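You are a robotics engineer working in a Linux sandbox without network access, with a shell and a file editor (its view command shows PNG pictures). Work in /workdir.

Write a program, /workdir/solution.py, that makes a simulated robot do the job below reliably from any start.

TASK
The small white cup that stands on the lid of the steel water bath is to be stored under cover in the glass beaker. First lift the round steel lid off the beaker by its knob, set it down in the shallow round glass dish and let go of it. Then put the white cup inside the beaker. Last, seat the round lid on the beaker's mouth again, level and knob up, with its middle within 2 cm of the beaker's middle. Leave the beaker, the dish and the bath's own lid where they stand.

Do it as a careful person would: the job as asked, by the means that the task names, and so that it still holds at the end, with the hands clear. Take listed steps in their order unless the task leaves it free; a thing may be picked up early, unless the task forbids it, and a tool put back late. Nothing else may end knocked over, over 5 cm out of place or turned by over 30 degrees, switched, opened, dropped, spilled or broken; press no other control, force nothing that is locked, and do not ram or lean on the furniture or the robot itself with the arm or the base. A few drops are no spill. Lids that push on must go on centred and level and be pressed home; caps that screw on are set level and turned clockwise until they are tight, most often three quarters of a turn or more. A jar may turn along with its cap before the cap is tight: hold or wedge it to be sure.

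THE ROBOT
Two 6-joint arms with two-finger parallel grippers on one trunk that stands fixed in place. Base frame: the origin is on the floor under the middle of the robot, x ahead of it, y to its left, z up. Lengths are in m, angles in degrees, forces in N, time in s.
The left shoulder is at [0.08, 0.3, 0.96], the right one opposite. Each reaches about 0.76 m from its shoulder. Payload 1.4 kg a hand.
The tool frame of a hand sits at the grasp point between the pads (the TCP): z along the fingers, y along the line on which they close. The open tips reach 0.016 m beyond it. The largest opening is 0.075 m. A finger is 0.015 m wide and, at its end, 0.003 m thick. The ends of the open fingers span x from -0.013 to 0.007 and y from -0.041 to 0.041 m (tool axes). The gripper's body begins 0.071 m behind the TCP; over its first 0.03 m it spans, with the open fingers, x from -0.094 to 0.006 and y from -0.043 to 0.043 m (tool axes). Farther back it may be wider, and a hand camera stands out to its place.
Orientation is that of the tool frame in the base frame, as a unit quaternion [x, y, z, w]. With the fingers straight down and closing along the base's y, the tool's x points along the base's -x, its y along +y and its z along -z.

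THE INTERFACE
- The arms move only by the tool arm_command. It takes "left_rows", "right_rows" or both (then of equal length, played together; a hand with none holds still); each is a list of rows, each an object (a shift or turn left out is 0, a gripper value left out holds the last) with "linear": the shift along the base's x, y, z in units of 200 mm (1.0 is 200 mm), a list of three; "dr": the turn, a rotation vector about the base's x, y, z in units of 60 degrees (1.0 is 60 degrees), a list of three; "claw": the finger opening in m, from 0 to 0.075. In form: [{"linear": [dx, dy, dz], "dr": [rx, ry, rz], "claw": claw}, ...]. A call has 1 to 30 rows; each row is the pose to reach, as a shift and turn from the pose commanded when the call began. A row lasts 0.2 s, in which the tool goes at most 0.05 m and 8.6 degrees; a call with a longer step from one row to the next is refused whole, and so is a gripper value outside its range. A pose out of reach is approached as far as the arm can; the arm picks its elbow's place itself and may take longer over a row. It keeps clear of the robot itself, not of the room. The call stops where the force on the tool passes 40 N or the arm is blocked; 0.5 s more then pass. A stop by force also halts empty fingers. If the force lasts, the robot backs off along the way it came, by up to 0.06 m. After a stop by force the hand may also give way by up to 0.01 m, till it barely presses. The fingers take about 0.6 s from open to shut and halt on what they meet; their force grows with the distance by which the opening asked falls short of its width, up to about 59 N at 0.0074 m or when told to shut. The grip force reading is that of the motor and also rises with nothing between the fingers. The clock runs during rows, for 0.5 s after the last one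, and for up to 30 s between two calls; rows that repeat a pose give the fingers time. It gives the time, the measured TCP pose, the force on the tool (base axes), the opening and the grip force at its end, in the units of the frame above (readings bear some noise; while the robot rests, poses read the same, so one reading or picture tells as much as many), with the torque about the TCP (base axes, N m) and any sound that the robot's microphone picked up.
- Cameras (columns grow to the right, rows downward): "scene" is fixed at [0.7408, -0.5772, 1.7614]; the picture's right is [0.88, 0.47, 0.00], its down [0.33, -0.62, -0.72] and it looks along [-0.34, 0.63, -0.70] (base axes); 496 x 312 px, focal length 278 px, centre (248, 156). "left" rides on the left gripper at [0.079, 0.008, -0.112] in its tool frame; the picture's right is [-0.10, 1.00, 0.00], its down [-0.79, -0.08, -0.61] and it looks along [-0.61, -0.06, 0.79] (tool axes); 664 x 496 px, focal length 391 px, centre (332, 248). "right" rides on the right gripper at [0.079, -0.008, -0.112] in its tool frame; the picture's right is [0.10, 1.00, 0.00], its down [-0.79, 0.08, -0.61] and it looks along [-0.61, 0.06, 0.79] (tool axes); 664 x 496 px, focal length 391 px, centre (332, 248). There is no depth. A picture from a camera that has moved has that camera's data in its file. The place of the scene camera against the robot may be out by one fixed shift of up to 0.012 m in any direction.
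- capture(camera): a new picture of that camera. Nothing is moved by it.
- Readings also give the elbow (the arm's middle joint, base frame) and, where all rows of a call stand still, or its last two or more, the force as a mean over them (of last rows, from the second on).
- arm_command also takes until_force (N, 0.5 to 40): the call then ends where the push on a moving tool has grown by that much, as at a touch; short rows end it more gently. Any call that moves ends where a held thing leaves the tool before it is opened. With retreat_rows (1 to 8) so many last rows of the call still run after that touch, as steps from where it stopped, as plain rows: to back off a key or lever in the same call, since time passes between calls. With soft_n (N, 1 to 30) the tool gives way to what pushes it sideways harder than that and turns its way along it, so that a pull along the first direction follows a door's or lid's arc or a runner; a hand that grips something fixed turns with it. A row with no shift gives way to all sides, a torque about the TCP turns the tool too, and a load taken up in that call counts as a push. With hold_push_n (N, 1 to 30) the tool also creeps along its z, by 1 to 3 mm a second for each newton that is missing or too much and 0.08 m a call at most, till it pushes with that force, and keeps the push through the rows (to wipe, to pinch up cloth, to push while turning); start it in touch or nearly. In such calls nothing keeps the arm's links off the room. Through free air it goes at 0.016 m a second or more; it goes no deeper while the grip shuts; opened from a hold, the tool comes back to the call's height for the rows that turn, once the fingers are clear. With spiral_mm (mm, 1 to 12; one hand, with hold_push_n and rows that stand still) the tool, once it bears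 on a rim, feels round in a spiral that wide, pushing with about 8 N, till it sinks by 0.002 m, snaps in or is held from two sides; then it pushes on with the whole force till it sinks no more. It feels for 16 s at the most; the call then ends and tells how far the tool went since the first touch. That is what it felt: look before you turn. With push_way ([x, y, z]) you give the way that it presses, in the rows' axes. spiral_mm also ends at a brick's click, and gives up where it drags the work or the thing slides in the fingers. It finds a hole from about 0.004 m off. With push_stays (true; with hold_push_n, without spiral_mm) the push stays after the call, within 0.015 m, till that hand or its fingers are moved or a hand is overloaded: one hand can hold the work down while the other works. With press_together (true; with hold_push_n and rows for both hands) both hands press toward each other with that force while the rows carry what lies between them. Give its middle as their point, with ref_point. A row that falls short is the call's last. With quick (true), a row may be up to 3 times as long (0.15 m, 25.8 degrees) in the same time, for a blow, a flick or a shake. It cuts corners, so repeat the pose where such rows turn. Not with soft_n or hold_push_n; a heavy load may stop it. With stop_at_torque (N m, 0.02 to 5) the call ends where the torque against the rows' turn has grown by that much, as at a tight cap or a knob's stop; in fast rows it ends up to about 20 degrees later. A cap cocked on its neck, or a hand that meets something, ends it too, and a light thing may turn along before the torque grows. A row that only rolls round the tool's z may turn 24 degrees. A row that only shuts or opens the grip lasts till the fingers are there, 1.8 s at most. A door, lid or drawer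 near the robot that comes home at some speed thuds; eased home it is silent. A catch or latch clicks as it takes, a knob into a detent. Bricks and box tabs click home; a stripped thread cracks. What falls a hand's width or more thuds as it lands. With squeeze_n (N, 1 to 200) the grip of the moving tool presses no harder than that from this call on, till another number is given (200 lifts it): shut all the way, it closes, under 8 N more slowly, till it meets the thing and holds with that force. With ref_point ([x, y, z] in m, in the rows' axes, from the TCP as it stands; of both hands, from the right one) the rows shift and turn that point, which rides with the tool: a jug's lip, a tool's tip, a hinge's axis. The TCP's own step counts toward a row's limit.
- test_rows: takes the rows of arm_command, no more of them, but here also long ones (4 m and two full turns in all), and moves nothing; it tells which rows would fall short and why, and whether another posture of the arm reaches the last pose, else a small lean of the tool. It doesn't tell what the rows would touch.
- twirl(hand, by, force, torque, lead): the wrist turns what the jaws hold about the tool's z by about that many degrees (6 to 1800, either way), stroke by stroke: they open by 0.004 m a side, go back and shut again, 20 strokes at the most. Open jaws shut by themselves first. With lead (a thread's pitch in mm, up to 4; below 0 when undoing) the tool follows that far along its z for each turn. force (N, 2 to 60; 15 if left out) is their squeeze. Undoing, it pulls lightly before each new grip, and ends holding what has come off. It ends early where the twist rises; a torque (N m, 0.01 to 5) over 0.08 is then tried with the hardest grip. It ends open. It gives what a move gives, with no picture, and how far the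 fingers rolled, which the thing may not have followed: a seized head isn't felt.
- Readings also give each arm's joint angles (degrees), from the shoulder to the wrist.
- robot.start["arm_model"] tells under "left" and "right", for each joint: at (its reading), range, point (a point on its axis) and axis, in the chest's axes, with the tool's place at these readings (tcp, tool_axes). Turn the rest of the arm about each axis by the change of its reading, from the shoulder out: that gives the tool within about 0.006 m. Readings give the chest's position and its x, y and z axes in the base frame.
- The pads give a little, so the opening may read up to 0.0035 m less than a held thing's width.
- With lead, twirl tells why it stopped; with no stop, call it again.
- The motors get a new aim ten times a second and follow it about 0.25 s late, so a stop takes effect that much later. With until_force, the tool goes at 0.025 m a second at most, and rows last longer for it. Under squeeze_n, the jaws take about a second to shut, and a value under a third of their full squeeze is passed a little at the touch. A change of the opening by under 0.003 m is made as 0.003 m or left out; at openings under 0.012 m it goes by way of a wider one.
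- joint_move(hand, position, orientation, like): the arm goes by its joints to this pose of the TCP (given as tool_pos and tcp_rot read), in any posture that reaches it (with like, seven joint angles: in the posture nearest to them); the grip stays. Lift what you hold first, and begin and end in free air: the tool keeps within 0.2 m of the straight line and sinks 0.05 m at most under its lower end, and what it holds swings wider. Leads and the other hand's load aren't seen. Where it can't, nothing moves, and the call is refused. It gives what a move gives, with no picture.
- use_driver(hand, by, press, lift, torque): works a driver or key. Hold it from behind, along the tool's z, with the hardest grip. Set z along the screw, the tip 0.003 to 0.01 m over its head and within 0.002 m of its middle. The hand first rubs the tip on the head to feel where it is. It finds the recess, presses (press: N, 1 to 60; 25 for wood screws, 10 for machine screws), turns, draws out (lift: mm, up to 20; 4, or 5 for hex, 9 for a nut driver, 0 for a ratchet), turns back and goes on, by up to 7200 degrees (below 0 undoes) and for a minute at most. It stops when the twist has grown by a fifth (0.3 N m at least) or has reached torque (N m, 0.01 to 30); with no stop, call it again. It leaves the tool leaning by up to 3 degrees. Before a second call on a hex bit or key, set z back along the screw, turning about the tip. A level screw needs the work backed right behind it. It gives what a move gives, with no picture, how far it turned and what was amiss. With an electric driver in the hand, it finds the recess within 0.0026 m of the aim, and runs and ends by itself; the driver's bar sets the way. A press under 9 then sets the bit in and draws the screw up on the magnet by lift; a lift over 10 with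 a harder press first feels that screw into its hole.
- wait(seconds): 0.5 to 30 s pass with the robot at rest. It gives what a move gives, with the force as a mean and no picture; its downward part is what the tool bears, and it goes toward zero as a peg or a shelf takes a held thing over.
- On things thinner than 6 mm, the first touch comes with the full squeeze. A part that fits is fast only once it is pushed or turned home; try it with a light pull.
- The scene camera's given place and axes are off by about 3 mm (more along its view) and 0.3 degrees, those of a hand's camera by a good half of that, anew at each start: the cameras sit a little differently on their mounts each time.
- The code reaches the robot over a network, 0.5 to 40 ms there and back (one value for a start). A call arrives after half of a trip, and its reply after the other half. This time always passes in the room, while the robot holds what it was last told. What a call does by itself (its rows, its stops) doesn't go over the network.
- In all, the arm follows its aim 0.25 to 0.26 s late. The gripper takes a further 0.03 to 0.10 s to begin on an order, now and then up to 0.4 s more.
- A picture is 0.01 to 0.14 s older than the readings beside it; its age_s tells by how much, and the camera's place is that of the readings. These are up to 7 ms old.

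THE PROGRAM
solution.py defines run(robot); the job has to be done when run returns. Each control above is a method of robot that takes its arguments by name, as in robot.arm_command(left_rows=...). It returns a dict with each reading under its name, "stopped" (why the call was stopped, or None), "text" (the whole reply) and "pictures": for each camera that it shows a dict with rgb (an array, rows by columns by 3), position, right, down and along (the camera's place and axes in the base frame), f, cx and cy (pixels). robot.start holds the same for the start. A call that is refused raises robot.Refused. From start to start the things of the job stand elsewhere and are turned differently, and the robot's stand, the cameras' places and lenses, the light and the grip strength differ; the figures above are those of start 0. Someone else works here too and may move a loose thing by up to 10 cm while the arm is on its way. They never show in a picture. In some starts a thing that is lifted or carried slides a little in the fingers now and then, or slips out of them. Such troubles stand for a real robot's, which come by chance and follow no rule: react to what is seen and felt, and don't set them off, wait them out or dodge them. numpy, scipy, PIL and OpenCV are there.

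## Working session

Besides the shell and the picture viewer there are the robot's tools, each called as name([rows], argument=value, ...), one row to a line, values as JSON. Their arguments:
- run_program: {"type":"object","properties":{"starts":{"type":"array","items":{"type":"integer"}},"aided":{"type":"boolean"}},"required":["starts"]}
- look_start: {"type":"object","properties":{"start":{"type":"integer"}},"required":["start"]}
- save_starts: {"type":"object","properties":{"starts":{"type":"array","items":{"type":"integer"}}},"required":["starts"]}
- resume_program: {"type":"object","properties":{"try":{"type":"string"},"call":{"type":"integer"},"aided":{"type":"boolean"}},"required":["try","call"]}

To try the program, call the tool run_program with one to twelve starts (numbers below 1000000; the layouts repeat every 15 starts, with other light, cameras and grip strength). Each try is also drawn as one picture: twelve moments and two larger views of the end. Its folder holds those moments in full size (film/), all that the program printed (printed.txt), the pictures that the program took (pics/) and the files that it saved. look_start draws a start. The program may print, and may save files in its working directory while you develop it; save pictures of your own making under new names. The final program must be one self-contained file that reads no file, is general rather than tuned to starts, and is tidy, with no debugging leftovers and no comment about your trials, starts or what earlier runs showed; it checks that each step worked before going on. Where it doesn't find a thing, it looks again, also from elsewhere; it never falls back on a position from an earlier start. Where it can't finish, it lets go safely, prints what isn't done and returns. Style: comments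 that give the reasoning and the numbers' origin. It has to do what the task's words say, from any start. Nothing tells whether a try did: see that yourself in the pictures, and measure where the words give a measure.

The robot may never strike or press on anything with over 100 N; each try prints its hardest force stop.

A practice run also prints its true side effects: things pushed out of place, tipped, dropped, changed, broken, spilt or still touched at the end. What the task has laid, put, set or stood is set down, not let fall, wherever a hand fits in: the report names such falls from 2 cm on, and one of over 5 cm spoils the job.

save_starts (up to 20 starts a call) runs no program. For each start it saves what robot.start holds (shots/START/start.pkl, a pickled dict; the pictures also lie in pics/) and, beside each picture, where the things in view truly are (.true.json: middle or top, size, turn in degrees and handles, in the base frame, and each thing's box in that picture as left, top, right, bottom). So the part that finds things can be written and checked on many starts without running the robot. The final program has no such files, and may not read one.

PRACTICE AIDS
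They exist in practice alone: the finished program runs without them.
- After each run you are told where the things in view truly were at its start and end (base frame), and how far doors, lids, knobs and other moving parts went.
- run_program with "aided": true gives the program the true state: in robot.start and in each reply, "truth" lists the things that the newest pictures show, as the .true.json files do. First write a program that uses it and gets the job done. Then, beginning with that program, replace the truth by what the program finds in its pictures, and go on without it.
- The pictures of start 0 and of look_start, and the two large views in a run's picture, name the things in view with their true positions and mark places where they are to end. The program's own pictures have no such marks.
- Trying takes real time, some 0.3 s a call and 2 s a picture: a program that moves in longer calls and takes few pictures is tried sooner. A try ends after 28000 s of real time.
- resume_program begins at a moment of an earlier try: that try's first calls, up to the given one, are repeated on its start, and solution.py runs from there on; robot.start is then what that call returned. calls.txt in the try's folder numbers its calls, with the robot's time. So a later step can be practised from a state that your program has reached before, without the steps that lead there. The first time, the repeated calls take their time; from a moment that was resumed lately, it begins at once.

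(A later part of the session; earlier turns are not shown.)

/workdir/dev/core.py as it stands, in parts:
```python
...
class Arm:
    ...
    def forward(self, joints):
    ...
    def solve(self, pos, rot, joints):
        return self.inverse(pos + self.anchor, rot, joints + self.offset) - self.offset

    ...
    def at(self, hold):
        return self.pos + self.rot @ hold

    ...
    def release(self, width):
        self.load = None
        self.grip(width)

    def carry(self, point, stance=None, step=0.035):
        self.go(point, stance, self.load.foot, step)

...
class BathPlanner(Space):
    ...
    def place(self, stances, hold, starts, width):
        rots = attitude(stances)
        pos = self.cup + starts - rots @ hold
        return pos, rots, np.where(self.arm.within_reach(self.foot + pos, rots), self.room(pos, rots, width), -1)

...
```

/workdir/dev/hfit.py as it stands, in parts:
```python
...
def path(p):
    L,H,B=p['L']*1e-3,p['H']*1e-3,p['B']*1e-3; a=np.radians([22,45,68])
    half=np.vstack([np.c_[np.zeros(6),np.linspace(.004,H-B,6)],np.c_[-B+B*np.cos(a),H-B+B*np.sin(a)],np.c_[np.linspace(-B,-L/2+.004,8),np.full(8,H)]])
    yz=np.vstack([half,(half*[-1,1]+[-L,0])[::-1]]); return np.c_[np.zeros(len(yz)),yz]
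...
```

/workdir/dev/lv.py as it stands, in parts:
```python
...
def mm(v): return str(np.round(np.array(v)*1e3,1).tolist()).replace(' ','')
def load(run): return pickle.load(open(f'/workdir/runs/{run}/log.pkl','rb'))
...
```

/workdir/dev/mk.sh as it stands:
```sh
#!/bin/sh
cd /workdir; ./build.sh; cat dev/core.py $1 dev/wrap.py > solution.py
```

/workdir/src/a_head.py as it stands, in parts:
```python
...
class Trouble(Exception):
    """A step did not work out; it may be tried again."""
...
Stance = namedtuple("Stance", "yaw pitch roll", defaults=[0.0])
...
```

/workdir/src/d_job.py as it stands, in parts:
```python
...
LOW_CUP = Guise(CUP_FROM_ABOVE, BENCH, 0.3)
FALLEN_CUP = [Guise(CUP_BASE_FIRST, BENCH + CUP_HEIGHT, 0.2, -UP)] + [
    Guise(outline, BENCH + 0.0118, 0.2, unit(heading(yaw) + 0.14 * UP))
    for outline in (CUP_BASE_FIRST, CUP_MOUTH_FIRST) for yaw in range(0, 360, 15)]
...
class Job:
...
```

```bash
cd /workdir && sed -i 's/BENCH + CUP_HEIGHT, 0.2, -UP/BENCH + CUP_HEIGHT, 0.24, -UP/; s/BENCH + 0.0118, 0.2, unit/BENCH + 0.0118, 0.24, unit/' src/d_job.py && cat > dev/x8.py <<'E'
_real=run
def run(robot):
    sd=Job.set_down; done=[]
    def drop(job,arm):
        if done: return sd(job,arm)
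        done.append(1)
        rng=np.random.default_rng(int(job.lid.place[0]*1e6))
        hold=arm.load.foot; f=arm.at(hold); arm.carry(np.array([job.edge+.08,f[1],f[2]]))
        arm.carry(np.array([job.edge+.03,.08,1.08]),Stance(-20,60))
        st=[Stance(-20,10,0),Stance(-20,20,90),Stance(-20,70,112),Stance(-20,20,-100)][rng.integers(4)]
        print(st)
        arm.carry(np.array([job.edge+.04,.08,1.03]),st); arm.carry(np.array([job.edge+.06,.08,.95]),st); arm.release(.05)
        job.cup.place=None
        raise Trouble('dropped for the test')
    Job.set_down=drop
    _real(robot)
E
dev/mk.sh dev/x8.py
```

```text
(no output)
```

run_program(starts=[2,3,4,11], aided=true)

```text
start 2: the program ran to its end; ended at 295 s after 196 calls; force stops 0; side effects: none; picture: runs/022_start2/film.png
truly, at the start (base frame, m): plug middle [0.514, -0.16, 1.008], turned -122.0 degrees; petri dish middle [0.534, -0.368, 0.907], turned 72.0 degrees; small white cup middle [0.619, 0.335, 1.198], turned -90.0 degrees; lab beaker middle [0.515, -0.158, 0.947], turned -122.0 degrees; air pump middle [0.483, 0.504, 0.949], turned -15.0 degrees; air pump knob middle [0.468, 0.503, 1.004], turned to 0.0 degrees (shut 0.0, open 270.0); outer rig lead middle [0.384, 0.697, 0.781]
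truly, at the end (base frame, m): plug middle [0.514, -0.16, 1.008], turned -122.0 degrees; petri dish middle [0.534, -0.368, 0.907], turned 72.0 degrees; small white cup middle [0.521, -0.166, 0.915], turned 154.0 degrees; lab beaker middle [0.517, -0.16, 0.947], turned -124.0 degrees; air pump middle [0.483, 0.504, 0.949], turned -15.0 degrees; steel bath lid middle [0.615, 0.16, 1.207], turned -90.0 degrees; rotameter valve middle [0.61, 0.403, 1.288], turned to 0.0 degrees (shut 0.0, open 270.0)
truly, parts that move: air pump knob turns from 0 (shut) to 270 (open) degrees: 0 at the start, 0 to 0 on the way, 0 at the end; rotameter valve turns from 0 (shut) to 270 (open) degrees: 0 at the start, 0 to 0 on the way, 0 at the end; upper boss thumb screw turns from 0 (shut) to 180 (open) degrees: -0 at the start, -0 to -0 on the way, -0 at the end; centre boss thumb screw turns from 0 (shut) to 180 (open) degrees: -0 at the start, -0 to -0 on the way, -0 at the end; upper boss wing screw turns from 0 (shut) to 180 (open) degrees: 0 at the start, 0 to 0 on the way, 0 at the end; lower boss wing screw turns from 0 (shut) to 180 (open) degrees: 0 at the start, 0 to 0 on the way, 0 at the end; centre boss wing screw turns from 0 (shut) to 180 (open) degrees: 0 at the start, 0 to 0 on the way, 0 at the end; lower boss thumb screw turns from 0 (shut) to 180 (open) degrees: -0 at the start, -0 to -0 on the way, -0 at the end
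Stance(yaw=-20, pitch=70, roll=112)
Trouble: dropped for the test.
Done: the cup is under cover.

start 3: the program ran to its end; ended at 289 s after 220 calls; force stops 0; side effects: none; picture: runs/022_start3/film.png
truly, at the start (base frame, m): plug middle [0.554, -0.229, 1.008], turned 95.0 degrees; petri dish middle [0.56, -0.372, 0.907], turned 5.0 degrees; small white cup middle [0.619, 0.335, 1.198], turned -90.0 degrees; lab beaker middle [0.554, -0.231, 0.947], turned 95.0 degrees; air pump middle [0.483, 0.504, 0.949], turned -15.0 degrees; air pump knob middle [0.468, 0.503, 1.004], turned to 0.0 degrees (shut 0.0, open 270.0); outer rig lead middle [0.384, 0.697, 0.781]; inner rig lead middle [0.387, 0.722, 0.779]
truly, at the end (base frame, m): plug middle [0.555, -0.229, 1.008], turned 95.0 degrees; petri dish middle [0.559, -0.372, 0.907], turned 5.0 degrees; small white cup middle [0.567, -0.226, 0.915], turned 35.0 degrees; lab beaker middle [0.556, -0.23, 0.947], turned 96.0 degrees; air pump knob middle [0.468, 0.503, 1.004], turned to 0.0 degrees (shut 0.0, open 270.0); air pump middle [0.483, 0.504, 0.949], turned -15.0 degrees; steel bath lid middle [0.615, 0.16, 1.207], turned -90.0 degrees; rotameter valve middle [0.61, 0.403, 1.288], turned to 0.0 degrees (shut 0.0, open 270.0)
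truly, parts that move: air pump knob turns from 0 (shut) to 270 (open) degrees: 0 at the start, 0 to 0 on the way, 0 at the end; rotameter valve turns from 0 (shut) to 270 (open) degrees: 0 at the start, 0 to 0 on the way, 0 at the end; centre boss thumb screw turns from 0 (shut) to 180 (open) degrees: -0 at the start, -0 to -0 on the way, -0 at the end; upper boss thumb screw turns from 0 (shut) to 180 (open) degrees: -0 at the start, -0 to -0 on the way, -0 at the end; upper boss wing screw turns from 0 (shut) to 180 (open) degrees: 0 at the start, 0 to 0 on the way, 0 at the end; lower boss wing screw turns from 0 (shut) to 180 (open) degrees: 0 at the start, 0 to 0 on the way, 0 at the end; centre boss wing screw turns from 0 (shut) to 180 (open) degrees: 0 at the start, 0 to 0 on the way, 0 at the end; warming bath switch turns from -10 (shut) to 10 (open) degrees: 10 at the start, 10 to 10 on the way, 10 at the end
Stance(yaw=-20, pitch=20, roll=90)
Trouble: dropped for the test.
Trouble: the cup has slipped out of the fingers.
Trouble: something is in the right hand's way.
Done: the cup is under cover.

start 4: the program ran to its end; ended at 306 s after 177 calls; force stops 0; side effects: none; picture: runs/022_start4/film.png
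truly, at the start (base frame, m): plug middle [0.516, -0.089, 1.008], turned 9.0 degrees; petri dish middle [0.373, -0.208, 0.907], turned -36.0 degrees; small white cup middle [0.569, 0.385, 1.198], turned -90.0 degrees; lab beaker middle [0.514, -0.089, 0.947], turned 9.0 degrees; steel bath lid middle [0.565, 0.21, 1.207], turned -90.0 degrees; air pump middle [0.433, 0.554, 0.949], turned -15.0 degrees; rotameter valve middle [0.56, 0.453, 1.288], turned to 0.0 degrees (shut 0.0, open 270.0)
truly, at the end (base frame, m): plug middle [0.373, -0.208, 0.917], turned 7.0 degrees; petri dish middle [0.373, -0.208, 0.907], turned -36.0 degrees; small white cup middle [0.374, -0.026, 0.913], turned 79.0 degrees; lab beaker middle [0.514, -0.09, 0.947], turned 9.0 degrees; steel bath lid middle [0.565, 0.21, 1.207], turned -90.0 degrees; rotameter valve middle [0.56, 0.453, 1.288], turned to 0.0 degrees (shut 0.0, open 270.0); air pump middle [0.433, 0.554, 0.949], turned -15.0 degrees
truly, parts that move: rotameter valve turns from 0 (shut) to 270 (open) degrees: 0 at the start, 0 to 0 on the way, 0 at the end; air pump knob turns from 0 (shut) to 270 (open) degrees: 0 at the start, 0 to 0 on the way, 0 at the end; warming bath switch turns from -10 (shut) to 10 (open) degrees: 10 at the start, 10 to 10 on the way, 10 at the end; warming bath temperature knob turns from 0 (shut) to 270 (open) degrees: 98 at the start, 98 to 98 on the way, 98 at the end; centre boss thumb screw turns from 0 (shut) to 180 (open) degrees: -0 at the start, -0 to -0 on the way, -0 at the end; lower boss wing screw turns from 0 (shut) to 180 (open) degrees: 0 at the start, 0 to 0 on the way, 0 at the end; lower boss thumb screw turns from 0 (shut) to 180 (open) degrees: -0 at the start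, -0 to -0 on the way, -0 at the end; centre boss wing screw turns from 0 (shut) to 180 (open) degrees: 0 at the start, 0 to 0 on the way, 0 at the end
Stance(yaw=-20, pitch=20, roll=-100)
Trouble: dropped for the test.
Trouble: out of the right arm's reach.
Trouble: out of the right arm's reach.
Trouble: out of the right arm's reach.
Trouble: out of the right arm's reach.
Trouble: out of the right arm's reach.
Trouble: out of the right arm's reach.
Trouble: out of the right arm's reach.
Trouble: out of the right arm's reach.
Trouble: out of the right arm's reach.
Not done: put the cup in the beaker; seat the lid on the beaker.

start 11: the program ran to its end; ended at 902 s after 459 calls; force stops 0; side effects: none; picture: runs/022_start11/film.png
truly, at the start (base frame, m): plug middle [0.419, -0.167, 1.008], turned 99.0 degrees; petri dish middle [0.433, -0.401, 0.907], turned 38.0 degrees; small white cup middle [0.569, 0.285, 1.198], turned -90.0 degrees; lab beaker middle [0.419, -0.169, 0.947], turned 99.0 degrees; air pump middle [0.433, 0.454, 0.949], turned -15.0 degrees; steel bath lid middle [0.565, 0.11, 1.207], turned -90.0 degrees; rotameter valve middle [0.56, 0.353, 1.288], turned to 0.0 degrees (shut 0.0, open 270.0); centre boss thumb screw middle [0.652, 0.438, 1.226], turned to -0.0 degrees (shut 0.0, open 180.0)
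truly, at the end (base frame, m): plug middle [0.434, -0.401, 0.917], turned 66.0 degrees; petri dish middle [0.434, -0.402, 0.907], turned 38.0 degrees; small white cup middle [0.371, 0.083, 0.913], turned 169.0 degrees; lab beaker middle [0.42, -0.169, 0.947], turned 99.0 degrees; rotameter valve middle [0.56, 0.353, 1.288], turned to 0.0 degrees (shut 0.0, open 270.0); steel bath lid middle [0.565, 0.11, 1.207], turned -90.0 degrees; centre boss thumb screw middle [0.652, 0.438, 1.226], turned to -0.0 degrees (shut 0.0, open 180.0)
truly, parts that move: rotameter valve turns from 0 (shut) to 270 (open) degrees: 0 at the start, 0 to 0 on the way, 0 at the end; centre boss thumb screw turns from 0 (shut) to 180 (open) degrees: -0 at the start, -0 to -0 on the way, -0 at the end; air pump knob turns from 0 (shut) to 270 (open) degrees: 0 at the start, 0 to 0 on the way, 0 at the end; upper boss thumb screw turns from 0 (shut) to 180 (open) degrees: -0 at the start, -0 to -0 on the way, -0 at the end; upper boss wing screw turns from 0 (shut) to 180 (open) degrees: 0 at the start, 0 to 0 on the way, 0 at the end; lower boss thumb screw turns from 0 (shut) to 180 (open) degrees: -0 at the start, -0 to -0 on the way, -0 at the end; lower boss wing screw turns from 0 (shut) to 180 (open) degrees: 0 at the start, 0 to 0 on the way, 0 at the end; centre boss wing screw turns from 0 (shut) to 180 (open) degrees: 0 at the start, 0 to 0 on the way, 0 at the end
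Stance(yaw=-20, pitch=20, roll=90)
Trouble: dropped for the test.
Trouble: the cup is not where it was.
Trouble: the cup is not where it was.
Trouble: the cup is not where it was.
Trouble: the cup is not where it was.
Trouble: the cup is not where it was.
Trouble: the cup is not where it was.
Trouble: the cup is not where it was.
Trouble: the cup is not where it was.
Trouble: the cup is not where it was.
Not done: put the cup in the beaker; seat the lid on the beaker.
```

```bash
cd /workdir && python dev/lv.py 022_start2 75 250 | grep -v "search CUP_FRO 0.[01]" | tail -42 | cut -c1-150; echo; python dev/lv.py 022_start3 75 290 | grep -v "search" | cut -c1-150 | tail -62
```

```text
91s #66 left claw 0.05 -> 0.05 0.0
91s #66 TROUBLE dropped for the test drop<stow_cup<attempt
102s #71 handle 0.20 chg [1.4,-0.6,-1.5] err [147.7,176.9,293.7] true cup [0.0,0.0,0.0] 82
105s #73 handle 0.18 chg [-2.3,1.8,1.9] err [145.4,178.7,295.6] true cup [0.0,0.0,0.0] 82
108s #75 handle 0.23 chg [-0.4,-2.8,-0.1] err [145.1,175.8,295.5] true cup [0.0,0.0,0.0] 82
   axis [0.96, 0.26, 0.14] tilt 82 155s #112 search CUP_BAS 0.25 err [4.5,6.7,-1.7]
   axis [0.0, 0.99, 0.14] tilt 82 155s #112 search CUP_BAS 0.13 err [75.7,-478.2,-1.2]
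   axis [-0.0, -0.99, 0.14] tilt 82 155s #112 search CUP_BAS 0.11 err [-96.6,-677.3,0.7]
   axis [0.0, 0.99, 0.14] tilt 82 155s #112 search CUP_BAS 0.17 err [8.1,10.1,-4.2]
   axis [0.86, -0.5, 0.14] tilt 82 155s #112 search CUP_BAS 0.19 err [191.8,-329.2,0.9]
   axis [0.86, -0.5, 0.14] tilt 82 155s #112 search CUP_BAS 0.19 err [43.5,-541.5,-0.5]
   axis [0.0, 0.99, 0.14] tilt 82 155s #112 search CUP_BAS 0.14 err [-101.4,-480.4,2.2]
   axis [0.96, -0.26, 0.14] tilt 82 155s #112 search CUP_BAS 0.22 err [157.1,457.5,0.2]
   axis [0.7, -0.7, 0.14] tilt 82 155s #112 search CUP_BAS 0.16 err [88.2,-422.9,-0.7]
   axis [0.96, 0.26, 0.14] tilt 82 155s #112 search CUP_BAS 0.36 err [2.2,0.1,-0.1]
155s #112 choose left [0, 56, -15] stow_cup
186s #113 left claw 0.044 -> 0.043 0.0
   axis [0.96, 0.26, 0.14] tilt 82 193s #117 track CUP_BAS 0.38 err [5.7,0.9,-0.6] chg [3.5,0.8,-0.5]
   axis [0.96, 0.26, 0.14] tilt 82 196s #120 track CUP_BAS 0.20 err [5.0,1.2,0.7] chg [-0.7,0.3,1.3]
   axis [0.96, 0.26, 0.14] tilt 82 196s #120 search CUP_BAS 0.20 err [5.0,1.2,0.6]
205s #125 left claw 0.0 -> 0.0287 7.4
216s #132 left claw 0.05 -> 0.0497 0.1
235s #145 search CUP_FRO 0.50 err [0.9,1.6,-3.1]
235s #145 choose right [10, 19, 0] pinch_stance
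238s #146 right claw 0.019 -> 0.0189 0.0
241s #149 track CUP_FRO 0.61 err [0.6,-0.9,-0.5] chg [-0.3,-2.6,2.6]
245s #154 track CUP_FRO 0.57 err [-0.1,-1.1,1.4] chg [-0.7,-0.1,1.9]
247s #156 track CUP_FRO 0.60 err [1.9,-0.5,-1.4] chg [2.0,0.5,-2.8]
249s #159 track CUP_FRO 0.59 err [0.5,-0.9,-0.3] chg [-1.4,-0.4,1.2]

83s #61 left claw 0.05 -> 0.0497 0.0
83s #61 TROUBLE dropped for the test drop<stow_cup<attempt
93s #66 handle 0.19 chg [-1.9,0.4,0.8] err [184.5,196.6,285.7] true cup [0.0,0.0,0.0] 0
96s #68 handle 0.20 chg [-3.1,3.0,-0.9] err [181.4,199.6,284.8] true cup [0.0,0.0,0.0] 0
98s #70 handle 0.22 chg [0.3,-4.4,1.5] err [181.7,195.2,286.3] true cup [0.0,0.0,0.0] 0
130s #96 choose right None pinch_stance
130s #96 choose left [-2, 32, 0] stow_cup
132s #97 left claw 0.044 -> 0.0458 0.1
136s #101 track CUP_FRO 0.58 err [4.2,-0.7,-1.7] chg [1.5,-0.6,1.3]
138s #103 track CUP_FRO 0.61 err [3.1,0.0,-0.8] chg [-1.1,0.8,0.9]
145s #108 left claw 0.0 -> 0.029 7.0
154s #114 left claw 0.05 -> 0.0499 0.0
156s #115 choose right [-5, 19, 0] pinch_stance
158s #116 right claw 0.019 -> 0.02 0.1
170s #123 track CUP_FRO 0.57 err [5.3,-1.4,-2.3] chg [4.3,-1.4,-2.3]
174s #127 track CUP_FRO 0.55 err [4.4,-0.8,-1.5] chg [-0.9,0.6,0.8]
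178s #131 right claw 0.003 -> 0.0057 12.1
180s #132 STOP stopped in row 4 (right hand): the held thing left the tool; the commanded pose is now the measured one
180s #132 TROUBLE the cup has slipped out of the fingers report_loss<send<move
193s #142 choose right None pinch_stance
193s #142 choose right [36, 48, 0] stow_cup
195s #143 right claw 0.044 -> 0.0439 0.2
200s #147 track CUP_FRO 0.57 err [8.5,3.9,-1.2] chg [4.4,1.5,1.5]
204s #152 track CUP_FRO 0.45 err [7.4,2.9,0.1] chg [-1.1,-1.0,1.2]
212s #158 right claw 0.0 -> 0.0292 7.5
218s #162 right claw 0.05 -> 0.0501 0.1
220s #163 choose right [-5, 19, 0] pinch_stance
223s #164 right claw 0.019 -> 0.0191 0.0
225s #166 track CUP_FRO 0.60 err [5.0,-1.3,-2.7] chg [-1.0,-2.3,-2.7]
227s #168 track CUP_FRO 0.56 err [3.1,-1.0,-0.9] chg [-1.8,0.2,1.8]
228s #170 track CUP_FRO 0.55 err [3.8,-0.3,-1.3] chg [0.6,0.7,-0.4]
236s #176 right claw 0.003 -> 0.0051 7.2
244s #182 fit_held CUP_FRO 0.59 err [5.0,-1.3,6.8] tilt [-9.8 -7.1] slid [2.1,3.4,2.1]
244s #182 track BEAKER 0.64 err [4.3,-0.6,3.2] chg [0.9,0.3,4.2]
247s #184 TROUBLE something is in the right hand's way settle<lower_cup<stow_cup
249s #187 fit_held CUP_FRO 0.57 err [4.1,1.9,8.2] tilt [-10.1  -8.0] slid [-0.7,0.3,0.6]
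249s #187 track BEAKER 0.62 err [4.2,1.7,3.6] chg [-0.0,2.3,0.5]
261s #197 right claw 0.012 -> 0.012 0.0
264s #200 track BEAKER 0.58 err [4.1,1.8,3.8] chg [1.9,1.1,0.1]
264s #200 fit_held CUP_FRO -0.06 err [-1.7,-9.5,104.8] tilt [-1.7 -8.0] slid [2.7,2.0,2.8]
266s #201 choose right [-4, 32, 0] take_lid
267s #202 right claw 0.05 -> 0.0499 0.0
271s #206 track LID 0.40 err [3.3,-0.3,0.1] chg [-0.7,2.4,1.3]
274s #209 track LID 0.32 err [2.3,-0.1,-0.6] chg [-1.0,0.2,-0.7]
276s #210 right claw 0.0 -> 0.0198 22.0
281s #214 fit_held LID 0.45 err [4.3,-1.1,-0.2] tilt [-0.5 -0.4] slid [0.4,-0.5,0.0]
281s #214 track BEAKER 0.64 err [2.4,0.7,-0.3] chg [-1.7,-1.0,-4.1]
285s #217 right claw 0.04 -> 0.0398 0.0
286s #219 track COVERED 0.42 err [3.2,0.7,-0.4] chg [-0.2,0.9,-0.0]
286s #219 fit_held LID 0.39 err [0.1,-0.0,1.6] tilt [-2.8  0.6] slid [-3.1,-0.7,1.9]
```

```bash
cd /workdir && python dev/lv.py 022_start4 75 200 | grep -v "search CUP_FRO 0.[01]" | cut -c1-170 | head -30; echo; python dev/lv.py 022_start11 75 260 | grep -v "search CUP_FRO 0.[01]" | cut -c1-150 | head -40
```

```text
90s #65 left claw 0.05 -> 0.05 0.1
90s #65 TROUBLE dropped for the test drop<stow_cup<attempt
100s #70 handle 0.19 chg [-0.5,1.3,3.5] err [208.7,363.6,285.2] true cup [0.0,0.0,0.0] 180
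102s #72 handle 0.18 chg [-1.3,-0.2,-1.8] err [207.4,363.4,283.4] true cup [0.0,0.0,0.0] 180
105s #74 handle 0.19 chg [-2.2,0.1,2.4] err [205.2,363.5,285.7] true cup [0.0,0.0,0.0] 180
145s #107 search CUP_FRO 0.21 err [247.1,476.3,-2.5]
   axis [0.96, -0.26, 0.14] tilt 180 150s #110 search CUP_BAS 0.16 err [271.6,-81.8,2.6]
   axis [0.96, 0.26, 0.14] tilt 180 150s #110 search CUP_BAS 0.04 err [354.3,-666.8,2.1]
   axis [-0.0, -0.0, -1.0] tilt 180 150s #110 search CUP_BAS 0.04 err [339.4,-471.1,-0.1]
   axis [-0.0, -0.0, -1.0] tilt 180 150s #110 search CUP_BAS 0.36 err [4.1,4.1,-3.3]
150s #110 choose left [-42, 0, 30] stow_cup
181s #111 left claw 0.044 -> 0.046 0.1
   axis [-0.0, -0.0, -1.0] tilt 180 186s #115 track CUP_BAS 0.46 err [0.2,-2.4,0.4] chg [-3.9,-6.4,3.7]
   axis [-0.0, -0.0, -1.0] tilt 180 188s #118 track CUP_BAS 0.37 err [-2.0,-2.8,1.9] chg [-2.2,-0.5,1.5]
193s #121 left claw 0.0 -> 0.0268 10.3

83s #60 left claw 0.05 -> 0.0502 0.1
83s #60 TROUBLE dropped for the test drop<stow_cup<attempt
94s #65 handle 0.22 chg [-1.1,2.7,1.8] err [199.1,206.0,294.1] true cup [0.0,0.0,0.0] 82
96s #67 handle 0.24 chg [-0.3,-1.5,-1.7] err [198.8,204.5,292.4] true cup [0.0,0.0,0.0] 82
98s #69 handle 0.23 chg [-0.9,0.9,1.8] err [197.9,205.4,294.3] true cup [0.0,0.0,0.0] 82
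   axis [-0.7, -0.7, 0.14] tilt 82 145s #106 search CUP_MOU 0.14 err [144.1,-239.9,0.1]
   axis [0.86, -0.5, 0.14] tilt 82 145s #106 search CUP_BAS 0.04 err [202.8,-313.6,-0.5]
   axis [-0.7, -0.7, 0.14] tilt 82 145s #106 search CUP_MOU 0.12 err [7.0,-464.5,1.6]
   axis [-0.26, -0.96, 0.14] tilt 82 145s #106 search CUP_MOU 0.21 err [-2.6,-4.6,2.5]
   axis [0.0, 0.99, 0.14] tilt 82 145s #106 search CUP_BAS 0.20 err [-47.7,150.1,1.0]
   axis [0.96, 0.26, 0.14] tilt 82 145s #106 search CUP_BAS 0.15 err [113.0,-276.1,-0.2]
   axis [-0.0, -0.99, 0.14] tilt 82 145s #106 search CUP_BAS 0.15 err [-47.5,-669.3,-0.7]
   axis [0.99, 0.0, 0.14] tilt 82 145s #106 search CUP_BAS 0.19 err [115.9,482.8,2.7]
   axis [-0.99, 0.0, 0.14] tilt 82 145s #106 search CUP_MOU 0.19 err [268.2,305.0,-1.9]
   axis [-0.5, -0.86, 0.14] tilt 82 145s #106 search CUP_BAS 0.23 err [2.0,-0.2,-3.0]
   axis [0.96, -0.26, 0.14] tilt 82 145s #106 search CUP_BAS 0.23 err [197.7,472.1,0.6]
   axis [0.96, -0.26, 0.14] tilt 82 145s #106 search CUP_BAS 0.23 err [360.1,303.4,0.7]
   axis [-0.5, -0.86, 0.14] tilt 82 145s #106 search CUP_BAS 0.20 err [-0.2,-0.5,-3.8]
   axis [-0.26, -0.96, 0.14] tilt 82 145s #106 search CUP_BAS 0.27 err [9.3,-1.6,1.9]
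145s #106 choose left [-72, 0, 30] stow_cup
176s #107 left claw 0.044 -> 0.0432 0.0
   axis [-0.26, -0.96, 0.14] tilt 82 182s #111 track CUP_BAS 0.14 err [-0.5,-2.7,-2.8] chg [-9.8,-1.1,-4.8]
   axis [-0.26, -0.96, 0.14] tilt 82 182s #111 search CUP_BAS 0.13 err [-69.0,-72.1,1.2]
182s #111 TROUBLE the cup is not where it was spot<approach<shift_cup
   axis [-0.7, -0.7, 0.14] tilt 82 233s #149 search CUP_MOU 0.14 err [145.7,-237.8,0.9]
   axis [0.26, 0.96, 0.14] tilt 82 233s #149 search CUP_BAS 0.05 err [205.4,-326.5,-0.7]
   axis [-0.5, 0.86, 0.14] tilt 82 233s #149 search CUP_MOU 0.11 err [2.2,-502.9,2.7]
   axis [-0.26, -0.96, 0.14] tilt 82 233s #149 search CUP_MOU 0.22 err [-1.9,-4.6,1.7]
   axis [0.0, 0.99, 0.14] tilt 82 233s #149 search CUP_BAS 0.21 err [-48.4,149.8,0.7]
   axis [0.96, 0.26, 0.14] tilt 82 233s #149 search CUP_BAS 0.14 err [126.1,-270.5,0.2]
   axis [-0.0, -0.99, 0.14] tilt 82 233s #149 search CUP_BAS 0.15 err [-48.7,-679.8,0.1]
   axis [0.99, 0.0, 0.14] tilt 82 233s #149 search CUP_BAS 0.18 err [119.7,483.2,0.4]
   axis [0.86, 0.5, 0.14] tilt 82 233s #149 search CUP_BAS 0.25 err [262.7,300.7,-1.7]
   axis [-0.5, -0.86, 0.14] tilt 82 233s #149 search CUP_BAS 0.23 err [0.9,0.6,-1.6]
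   axis [0.96, -0.26, 0.14] tilt 82 233s #149 search CUP_BAS 0.21 err [208.6,464.7,0.7]
   axis [0.86, -0.5, 0.14] tilt 82 233s #149 search CUP_BAS 0.26 err [188.8,392.9,2.6]
   axis [-0.5, -0.86, 0.14] tilt 82 233s #149 search CUP_BAS 0.18 err [-0.4,1.5,-1.9]
   axis [-0.26, -0.96, 0.14] tilt 82 233s #149 search CUP_BAS 0.35 err [3.6,0.5,1.7]
233s #149 choose left [-73, 0, 30] stow_cup
```

```bash
cd /workdir && python dev/lv.py 022_start4 192 240 -m | cut -c1-170 | head -40; python dev/lv.py 022_start3 243 250 -m | cut -c1-150;  python dev/lv.py 022_start3 156 181 -m | cut -c1-150; python dev/lv.py 022_start11 175 184 -f -q >/dev/null; cp dev/b.png dev/c.png; python dev/lv.py 022_start4 185 230 -f -q > /dev/null; python -c "
import cv2,numpy as np
a=cv2.imread('dev/c.png')[:,:400]; b=cv2.imread('dev/b.png')[:298,:1194]; cv2.imwrite('dev/b.png',np.hstack([a,b]))"
```

```text
193s #121 left claw 0.0 -> 0.0268 10.3
195s #122 l to [335.7,38.7,1027.1] err [1.3,0.0,-2.4] p8 w26.4 shift_cup
199s #123 l to [334.1,-19.2,1021.1] err [0.6,-1.6,3.3] p86 w26.4 set_down
200s #124 l to [360.2,-19.2,1020.0] err [-2.1,3.5,-3.7] p86 w26.4 set_down
202s #125 l to [360.2,-19.2,931.3] err [-1.3,-1.8,2.6] p86 w26.4 set_down
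203s #126 l to [360.2,-19.2,914.3] err [1.3,-0.8,2.7] p86 w26.4 set_down
204s #127 left claw 0.05 -> 0.0504 0.1
206s #128 l to [333.5,-9.5,1016.9] err [0.9,-1.0,-2.5] p86 w50.4 drop
207s #129 l to [334.4,-10.5,1055.0] err [-0.1,1.7,0.7] p86 w50.4 park
210s #130 l to [270.0,-10.5,1055.0] err [-0.6,0.4,0.8] p45 w50.4 park
213s #131 l to [270.0,299.9,1150.0] err [0.5,-0.7,-0.1] p45 w50.4 park
216s #132 r to [260.2,-197.5,1068.1] err [1.9,1.8,2.2] p40 w40.0 bench_shots
217s #133 r to [341.9,-197.5,1180.0] err [1.2,0.3,0.0] p40 w40.0 bench_shots
217s #134 search CUP_FRO 0.03 err [211.1,-295.6,8.0]
220s #135 r to [341.9,-402.7,1180.0] err [-2.5,-2.0,0.2] p40 w40.0 bench_shots
220s #136 search CUP_FRO 0.04 err [157.1,-228.8,7.7]
221s #137 r to [341.9,-402.7,1110.0] err [-0.8,0.3,-1.2] p25 w40.0 bench_shots
221s #138 search CUP_FRO 0.08 err [351.7,-424.7,6.8]
224s #139 r to [341.9,-197.5,1110.0] err [-1.3,-2.4,-2.3] p25 w40.0 bench_shots
224s #140 search CUP_FRO 0.12 err [3.5,-187.0,8.3]
226s #141 r to [259.2,-199.9,1107.7] err [2.4,-0.2,3.0] p23 w40.0 bench_shots
227s #142 r to [259.2,-133.0,1070.0] err [-1.9,2.5,-1.9] p12 w40.0 bench_shots
227s #143 search CUP_FRO 0.11 err [-50.3,60.3,8.2]
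230s #144 r to [257.3,-300.1,1068.1] err [3.0,-1.0,1.8] p14 w40.0 bench_shots
231s #145 r to [320.0,-300.1,1070.0] err [-1.6,0.4,0.2] p12 w40.0 bench_shots
231s #146 search CUP_FRO 0.04 err [303.7,-291.7,6.9]
234s #147 r to [259.2,-467.2,1070.0] err [1.4,2.6,-1.1] p12 w40.0 bench_shots
234s #148 search CUP_FRO 0.10 err [-52.6,-555.3,6.8]
236s #149 l to [270.5,402.5,1149.9] err [-0.7,-2.2,-0.8] p40 w50.4 bench_shots
237s #150 l to [341.9,402.5,1180.0] err [3.1,-1.9,1.2] p40 w50.4 bench_shots
237s #151 search CUP_FRO 0.07 err [91.3,678.5,7.5]
240s #152 l to [341.9,197.3,1180.0] err [0.3,-0.3,2.1] p40 w50.4 bench_shots
240s #153 search CUP_FRO 0.04 err [283.4,-213.1,9.3]
244s #181 r to [550.6,-219.8,1044.4] err [-3.0,-0.5,-15.1] p26 w4.8 lower_cup
244s #182 fit_held CUP_FRO 0.59 err [5.0,-1.3,6.8] tilt [-9.8 -7.1] slid [2.1,3.4,2.1]
244s #182 track BEAKER 0.64 err [4.3,-0.6,3.2] chg [0.9,0.3,4.2]
246s #183 r to [557.3,-231.7,1013.9] err [-1.8,-0.5,2.3] p22 w4.8 lower_cup
247s #184 r to [557.3,-231.7,1013.9] err [5.3,1.1,5.2] p22 w4.8 lower_cup
247s #184 TROUBLE something is in the right hand's way settle<lower_cup<stow_cup
248s #185 r to [562.6,-230.6,1055.0] err [-0.5,0.4,6.5] p30 w4.8 attempt
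249s #186 r to [549.5,-222.9,1046.4] err [-3.4,-0.7,-9.3] p26 w4.8 lower_cup
249s #187 fit_held CUP_FRO 0.57 err [4.1,1.9,8.2] tilt [-10.1  -8.0] slid [-0.7,0.3,0.6]
249s #187 track BEAKER 0.62 err [4.2,1.7,3.6] chg [-0.0,2.3,0.5]
156s #115 l to [382.4,-9.7,1029.5] err [-3.1,1.9,-4.7] p32 w49.9 drop
156s #115 choose right [-5, 19, 0] pinch_stance
158s #116 right claw 0.019 -> 0.02 0.1
159s #117 l to [379.4,-7.7,1055.0] err [-1.6,-0.0,2.6] p32 w49.9 park
160s #118 l to [270.0,-7.7,1055.0] err [-1.4,0.5,-2.1] p45 w49.9 park
163s #119 l to [270.0,300.0,1150.0] err [0.6,0.9,-2.2] p45 w49.9 park
167s #120 r to [257.9,-5.3,1072.2] err [-4.6,1.0,-0.4] p29 w20.0 approach
168s #121 r to [378.5,-5.3,1072.2] err [-1.1,-1.5,0.6] p29 w20.0 approach
170s #122 r to [381.5,-5.6,976.9] err [-0.3,0.3,1.6] p19 w20.0 approach
170s #123 track CUP_FRO 0.57 err [5.3,-1.4,-2.3] chg [4.3,-1.4,-2.3]
172s #124 r to [415.7,-9.6,945.5] err [2.0,1.2,1.9] p19 w20.0 approach
173s #125 r to [415.7,-9.6,945.5] err [-0.8,-1.2,-2.9] p19 w20.0 approach
174s #126 r to [415.7,-9.6,945.5] err [-0.7,0.2,-1.1] p19 w20.0 approach
174s #127 track CUP_FRO 0.55 err [4.4,-0.8,-1.5] chg [-0.9,0.6,0.8]
175s #128 r to [414.8,-9.0,933.3] err [2.4,2.3,1.4] p19 w20.0 stow_cup
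176s #129 r to [414.8,-9.0,930.3] err [-0.4,0.6,-2.9] p19 w20.0 pinch_cup
177s #130 r to [414.8,-9.0,930.3] err [0.1,0.3,-0.8] p19 w20.0 pinch_cup
178s #131 right claw 0.003 -> 0.0057 12.1
180s #132 STOP stopped in row 4 (right hand): the held thing left the tool; the commanded pose is now the measured one
180s #132 TROUBLE the cup has slipped out of the fingers report_loss<send<move
180s #132 r to [414.8,-8.7,949.5] err [-1.1,-1.6,2.2] p19 w3.9 pinch_cup
```

View /workdir/dev/b.png

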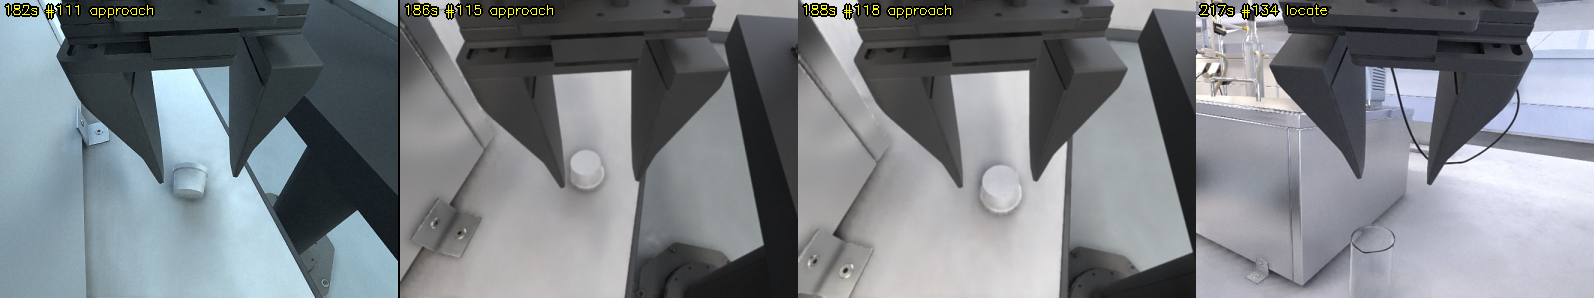

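```bash
cd /workdir && python dev/lv.py 022_start4 240 310 -m | grep -v "search\|bench_shots" | cut -c1-170 | head -14; cat > dev/errs.py <<'E'
import sys,glob; sys.path.insert(0,'/workdir/dev')
from lv import *
for pre in sys.argv[1:]:
  for f in sorted(glob.glob(f'/workdir/runs/{pre}_*')):
    L=load(f.split('/')[-1]); o=[]; prev=None; clock=0
    for e in L:
        if e[0]=='call': clock=e[4].get('clock',clock)
        if e[0]=='move':
            err=e[4]-e[2]
            if np.linalg.norm(err)>.007: o.append(f"{clock:.0f}s {e[1][0]} {e[8].split('<')[-1]}{mm(err.round(3))} el{np.degrees(e[6][2]):.0f}".replace('.0',''))
    print(f.split('/')[-1],' | '.join(o[:8]))
E
python dev/errs.py 018 022
```

```text
255s #166 choose right [-17, 32, 0] stow_cup
286s #167 right claw 0.044 -> 0.044 0.0
289s #168 l to [270.0,299.9,1150.0] err [-0.3,-0.8,0.3] p45 w50.4 park
289s #168 TROUBLE out of the right arm's reach reachable<go<travel
289s #168 choose right [-17, 32, 0] stow_cup
290s #169 right claw 0.044 -> 0.044 0.1
290s #169 TROUBLE out of the right arm's reach reachable<go<travel
290s #169 choose right [-17, 32, 0] stow_cup
292s #170 right claw 0.044 -> 0.044 0.1
292s #170 TROUBLE out of the right arm's reach reachable<go<travel
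292s #170 choose right [-17, 32, 0] stow_cup
294s #171 right claw 0.044 -> 0.044 0.1
294s #171 TROUBLE out of the right arm's reach reachable<go<travel
294s #171 choose right [-17, 32, 0] stow_cup
018_start19 
018_start27 84s l set_down[0,0,-8] el134 | 118s r approach[1,4,-7] el35
018_start35 136s r stow_cup[-0,-0,8] el26 | 137s r lower_cup[1,1,-7] el29
018_start57 218s l set_down[-1,2,-10] el120 | 238s r approach[1,7,5] el78
018_start58 10s r bench_shots[3,-7,2] el66 | 84s l set_down[0,-2,7] el157 | 164s r park[0,-0,-9] el97
018_start59 
022_start11 
022_start2 273s r approach[-1,-2,-8] el65
022_start3 242s r lower_cup[3,1,9] el28 | 244s r lower_cup[-3,-1,-15] el32 | 247s r lower_cup[5,1,5] el27 | 249s r lower_cup[-3,-1,-9] el30 | 278s r take_lid[-4,0,-6] el78
022_start4 
```

```bash
cd /workdir && cat > dev/jerr.py <<'E'
import sys,glob; sys.path.insert(0,'/workdir/dev')
from lv import *
np.set_printoptions(precision=2)
L=load(sys.argv[1]); t0,t1=map(float,sys.argv[2:4])
class R: start=L[0][1]
arms={s:Arm(R,s) for s in ('left','right')}
for e in L:
    if e[0]=='note' and e[2].startswith('calib'):
        _,s,r=e[2].split(' ',2); a=arms[s]; a.offset=np.r_[0,0,0,np.radians(eval(r.split('] [')[0]+']'))]; a.anchor=a.forward(a.home+a.offset)[0]-a.forward(a.home)[0]
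clock=0; prev={}
for e in L:
    if e[0]=='call': clock=e[4].get('clock',clock); rows=e[3].get('left_rows') or e[3].get('right_rows')
    if e[0]=='move':
        a=arms[e[1]]; g=a.solve(e[2],e[3],e[6])
        if t0<=clock<=t1 and e[1] in prev: print(f'{clock:.0f}s',e[1][0],len(rows),'asked',np.degrees(g-prev[e[1]]),'err',np.degrees(e[6]-g),mm(e[4]-e[2]),'el %.0f'%np.degrees(e[6][2]),e[8].split('<')[-1])
        prev[e[1]]=e[6]
E
python dev/jerr.py 022_start3 237 262
```

```text
238s r 4 asked [  2.15   3.72 -28.76  21.58   4.97   1.09] err [-0.35 -0.47  1.23 -1.07 -0.49 -0.10] [1.7,-0.2,-1.6] el 38 lower_cup
240s r 8 asked [-29.95 -27.06  38.31 -12.82 -14.91 -36.86] err [ 0.02 -0.07  0.77 -0.45 -0.10 -0.05] [-0.6,0.3,-3.1] el 77 lower_cup
242s r 6 asked [ -4.03  31.80 -46.10   5.90  -0.37  -4.09] err [-0.03  0.58 -2.84  0.63 -0.09 -0.03] [3.3,0.6,8.8] el 28 lower_cup
244s r 2 asked [-0.02  0.95  1.08  0.61 -0.03  0.03] err [ 0.03  0.52  2.28 -0.16  0.08  0.06] [-3.0,-0.5,-15.1] el 32 lower_cup
246s r 4 asked [-1.78  3.87 -3.50  0.91 -1.13 -1.50] err [ 0.02 -1.47  2.23 -1.07  0.08 -0.20] [-1.8,-0.5,2.3] el 31 lower_cup
247s r 2 asked [-0.02  1.47 -2.23  1.07 -0.08  0.20] err [ 0.04  0.07 -1.06 -0.76  0.10  0.24] [5.3,1.1,5.2] el 27 lower_cup
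248s r 3 asked [ 0.23 -6.35  4.28 -4.16  0.61 -0.28] err [-0.04  1.10 -3.60  2.08 -0.30  0.05] [-0.5,0.4,6.5] el 28 attempt
249s r 2 asked [1.15 0.48 1.63 2.34 0.48 1.10] err [-0.10  0.79  0.39  0.94 -0.32 -0.22] [-3.4,-0.7,-9.3] el 30 lower_cup
251s r 4 asked [-1.00  3.88 -1.55 -0.50 -0.47 -0.64] err [ 0.04 -1.29  0.95 -1.03  0.15  0.01] [0.9,0.1,6.9] el 29 lower_cup
252s r 2 asked [-0.04  1.29 -0.94  1.03 -0.15 -0.01] err [ 0.01  0.45 -0.29 -0.36  0.14  0.01] [2.6,0.1,-2.0] el 28 lower_cup
253s r 2 asked [-0.01 -0.45  0.29  0.36 -0.14 -0.01] err [ 0.07  0.57 -0.72 -0.28  0.19  0.05] [3.2,0.6,-1.0] el 28 lower_cup
254s r 2 asked [-0.07 -0.57  0.70  0.28 -0.19 -0.05] err [ 0.01 -0.92  0.52 -0.39  0.08  0.01] [-0.4,-0.2,5.4] el 29 lower_cup
256s r 8 asked [-0.12  2.61  2.50 -1.33 -0.36 -0.02] err [-0.03  0.64 -0.72  1.09 -0.13 -0.36] [-2.5,-0.5,-2.5] el 31 stow_cup
257s r 3 asked [ 0.03 -3.00  7.72 -5.73  0.13  0.36] err [ 0.02  0.04 -0.88  0.79 -0.01  0.23] [-0.9,0.3,3.4] el 38 stow_cup
258s r 2 asked [-0.02 -0.80  3.43 -2.58  0.01 -0.23] err [-0.04 -0.08  1.05 -0.18 -0.00  0.19] [-2.3,-0.5,-4.3] el 42 lower_cup
259s r 2 asked [ 0.04  0.08 -1.04  0.17  0.00 -0.19] err [ 0.01 -0.04 -0.51  0.40  0.10  0.19] [-0.2,-0.1,2.5] el 40 lower_cup
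260s r 2 asked [-0.01  0.04  0.50 -0.40 -0.10 -0.19] err [-0.05  0.24 -0.35  0.16 -0.25 -0.26] [0.4,0.2,-0.4] el 41 lower_cup
```

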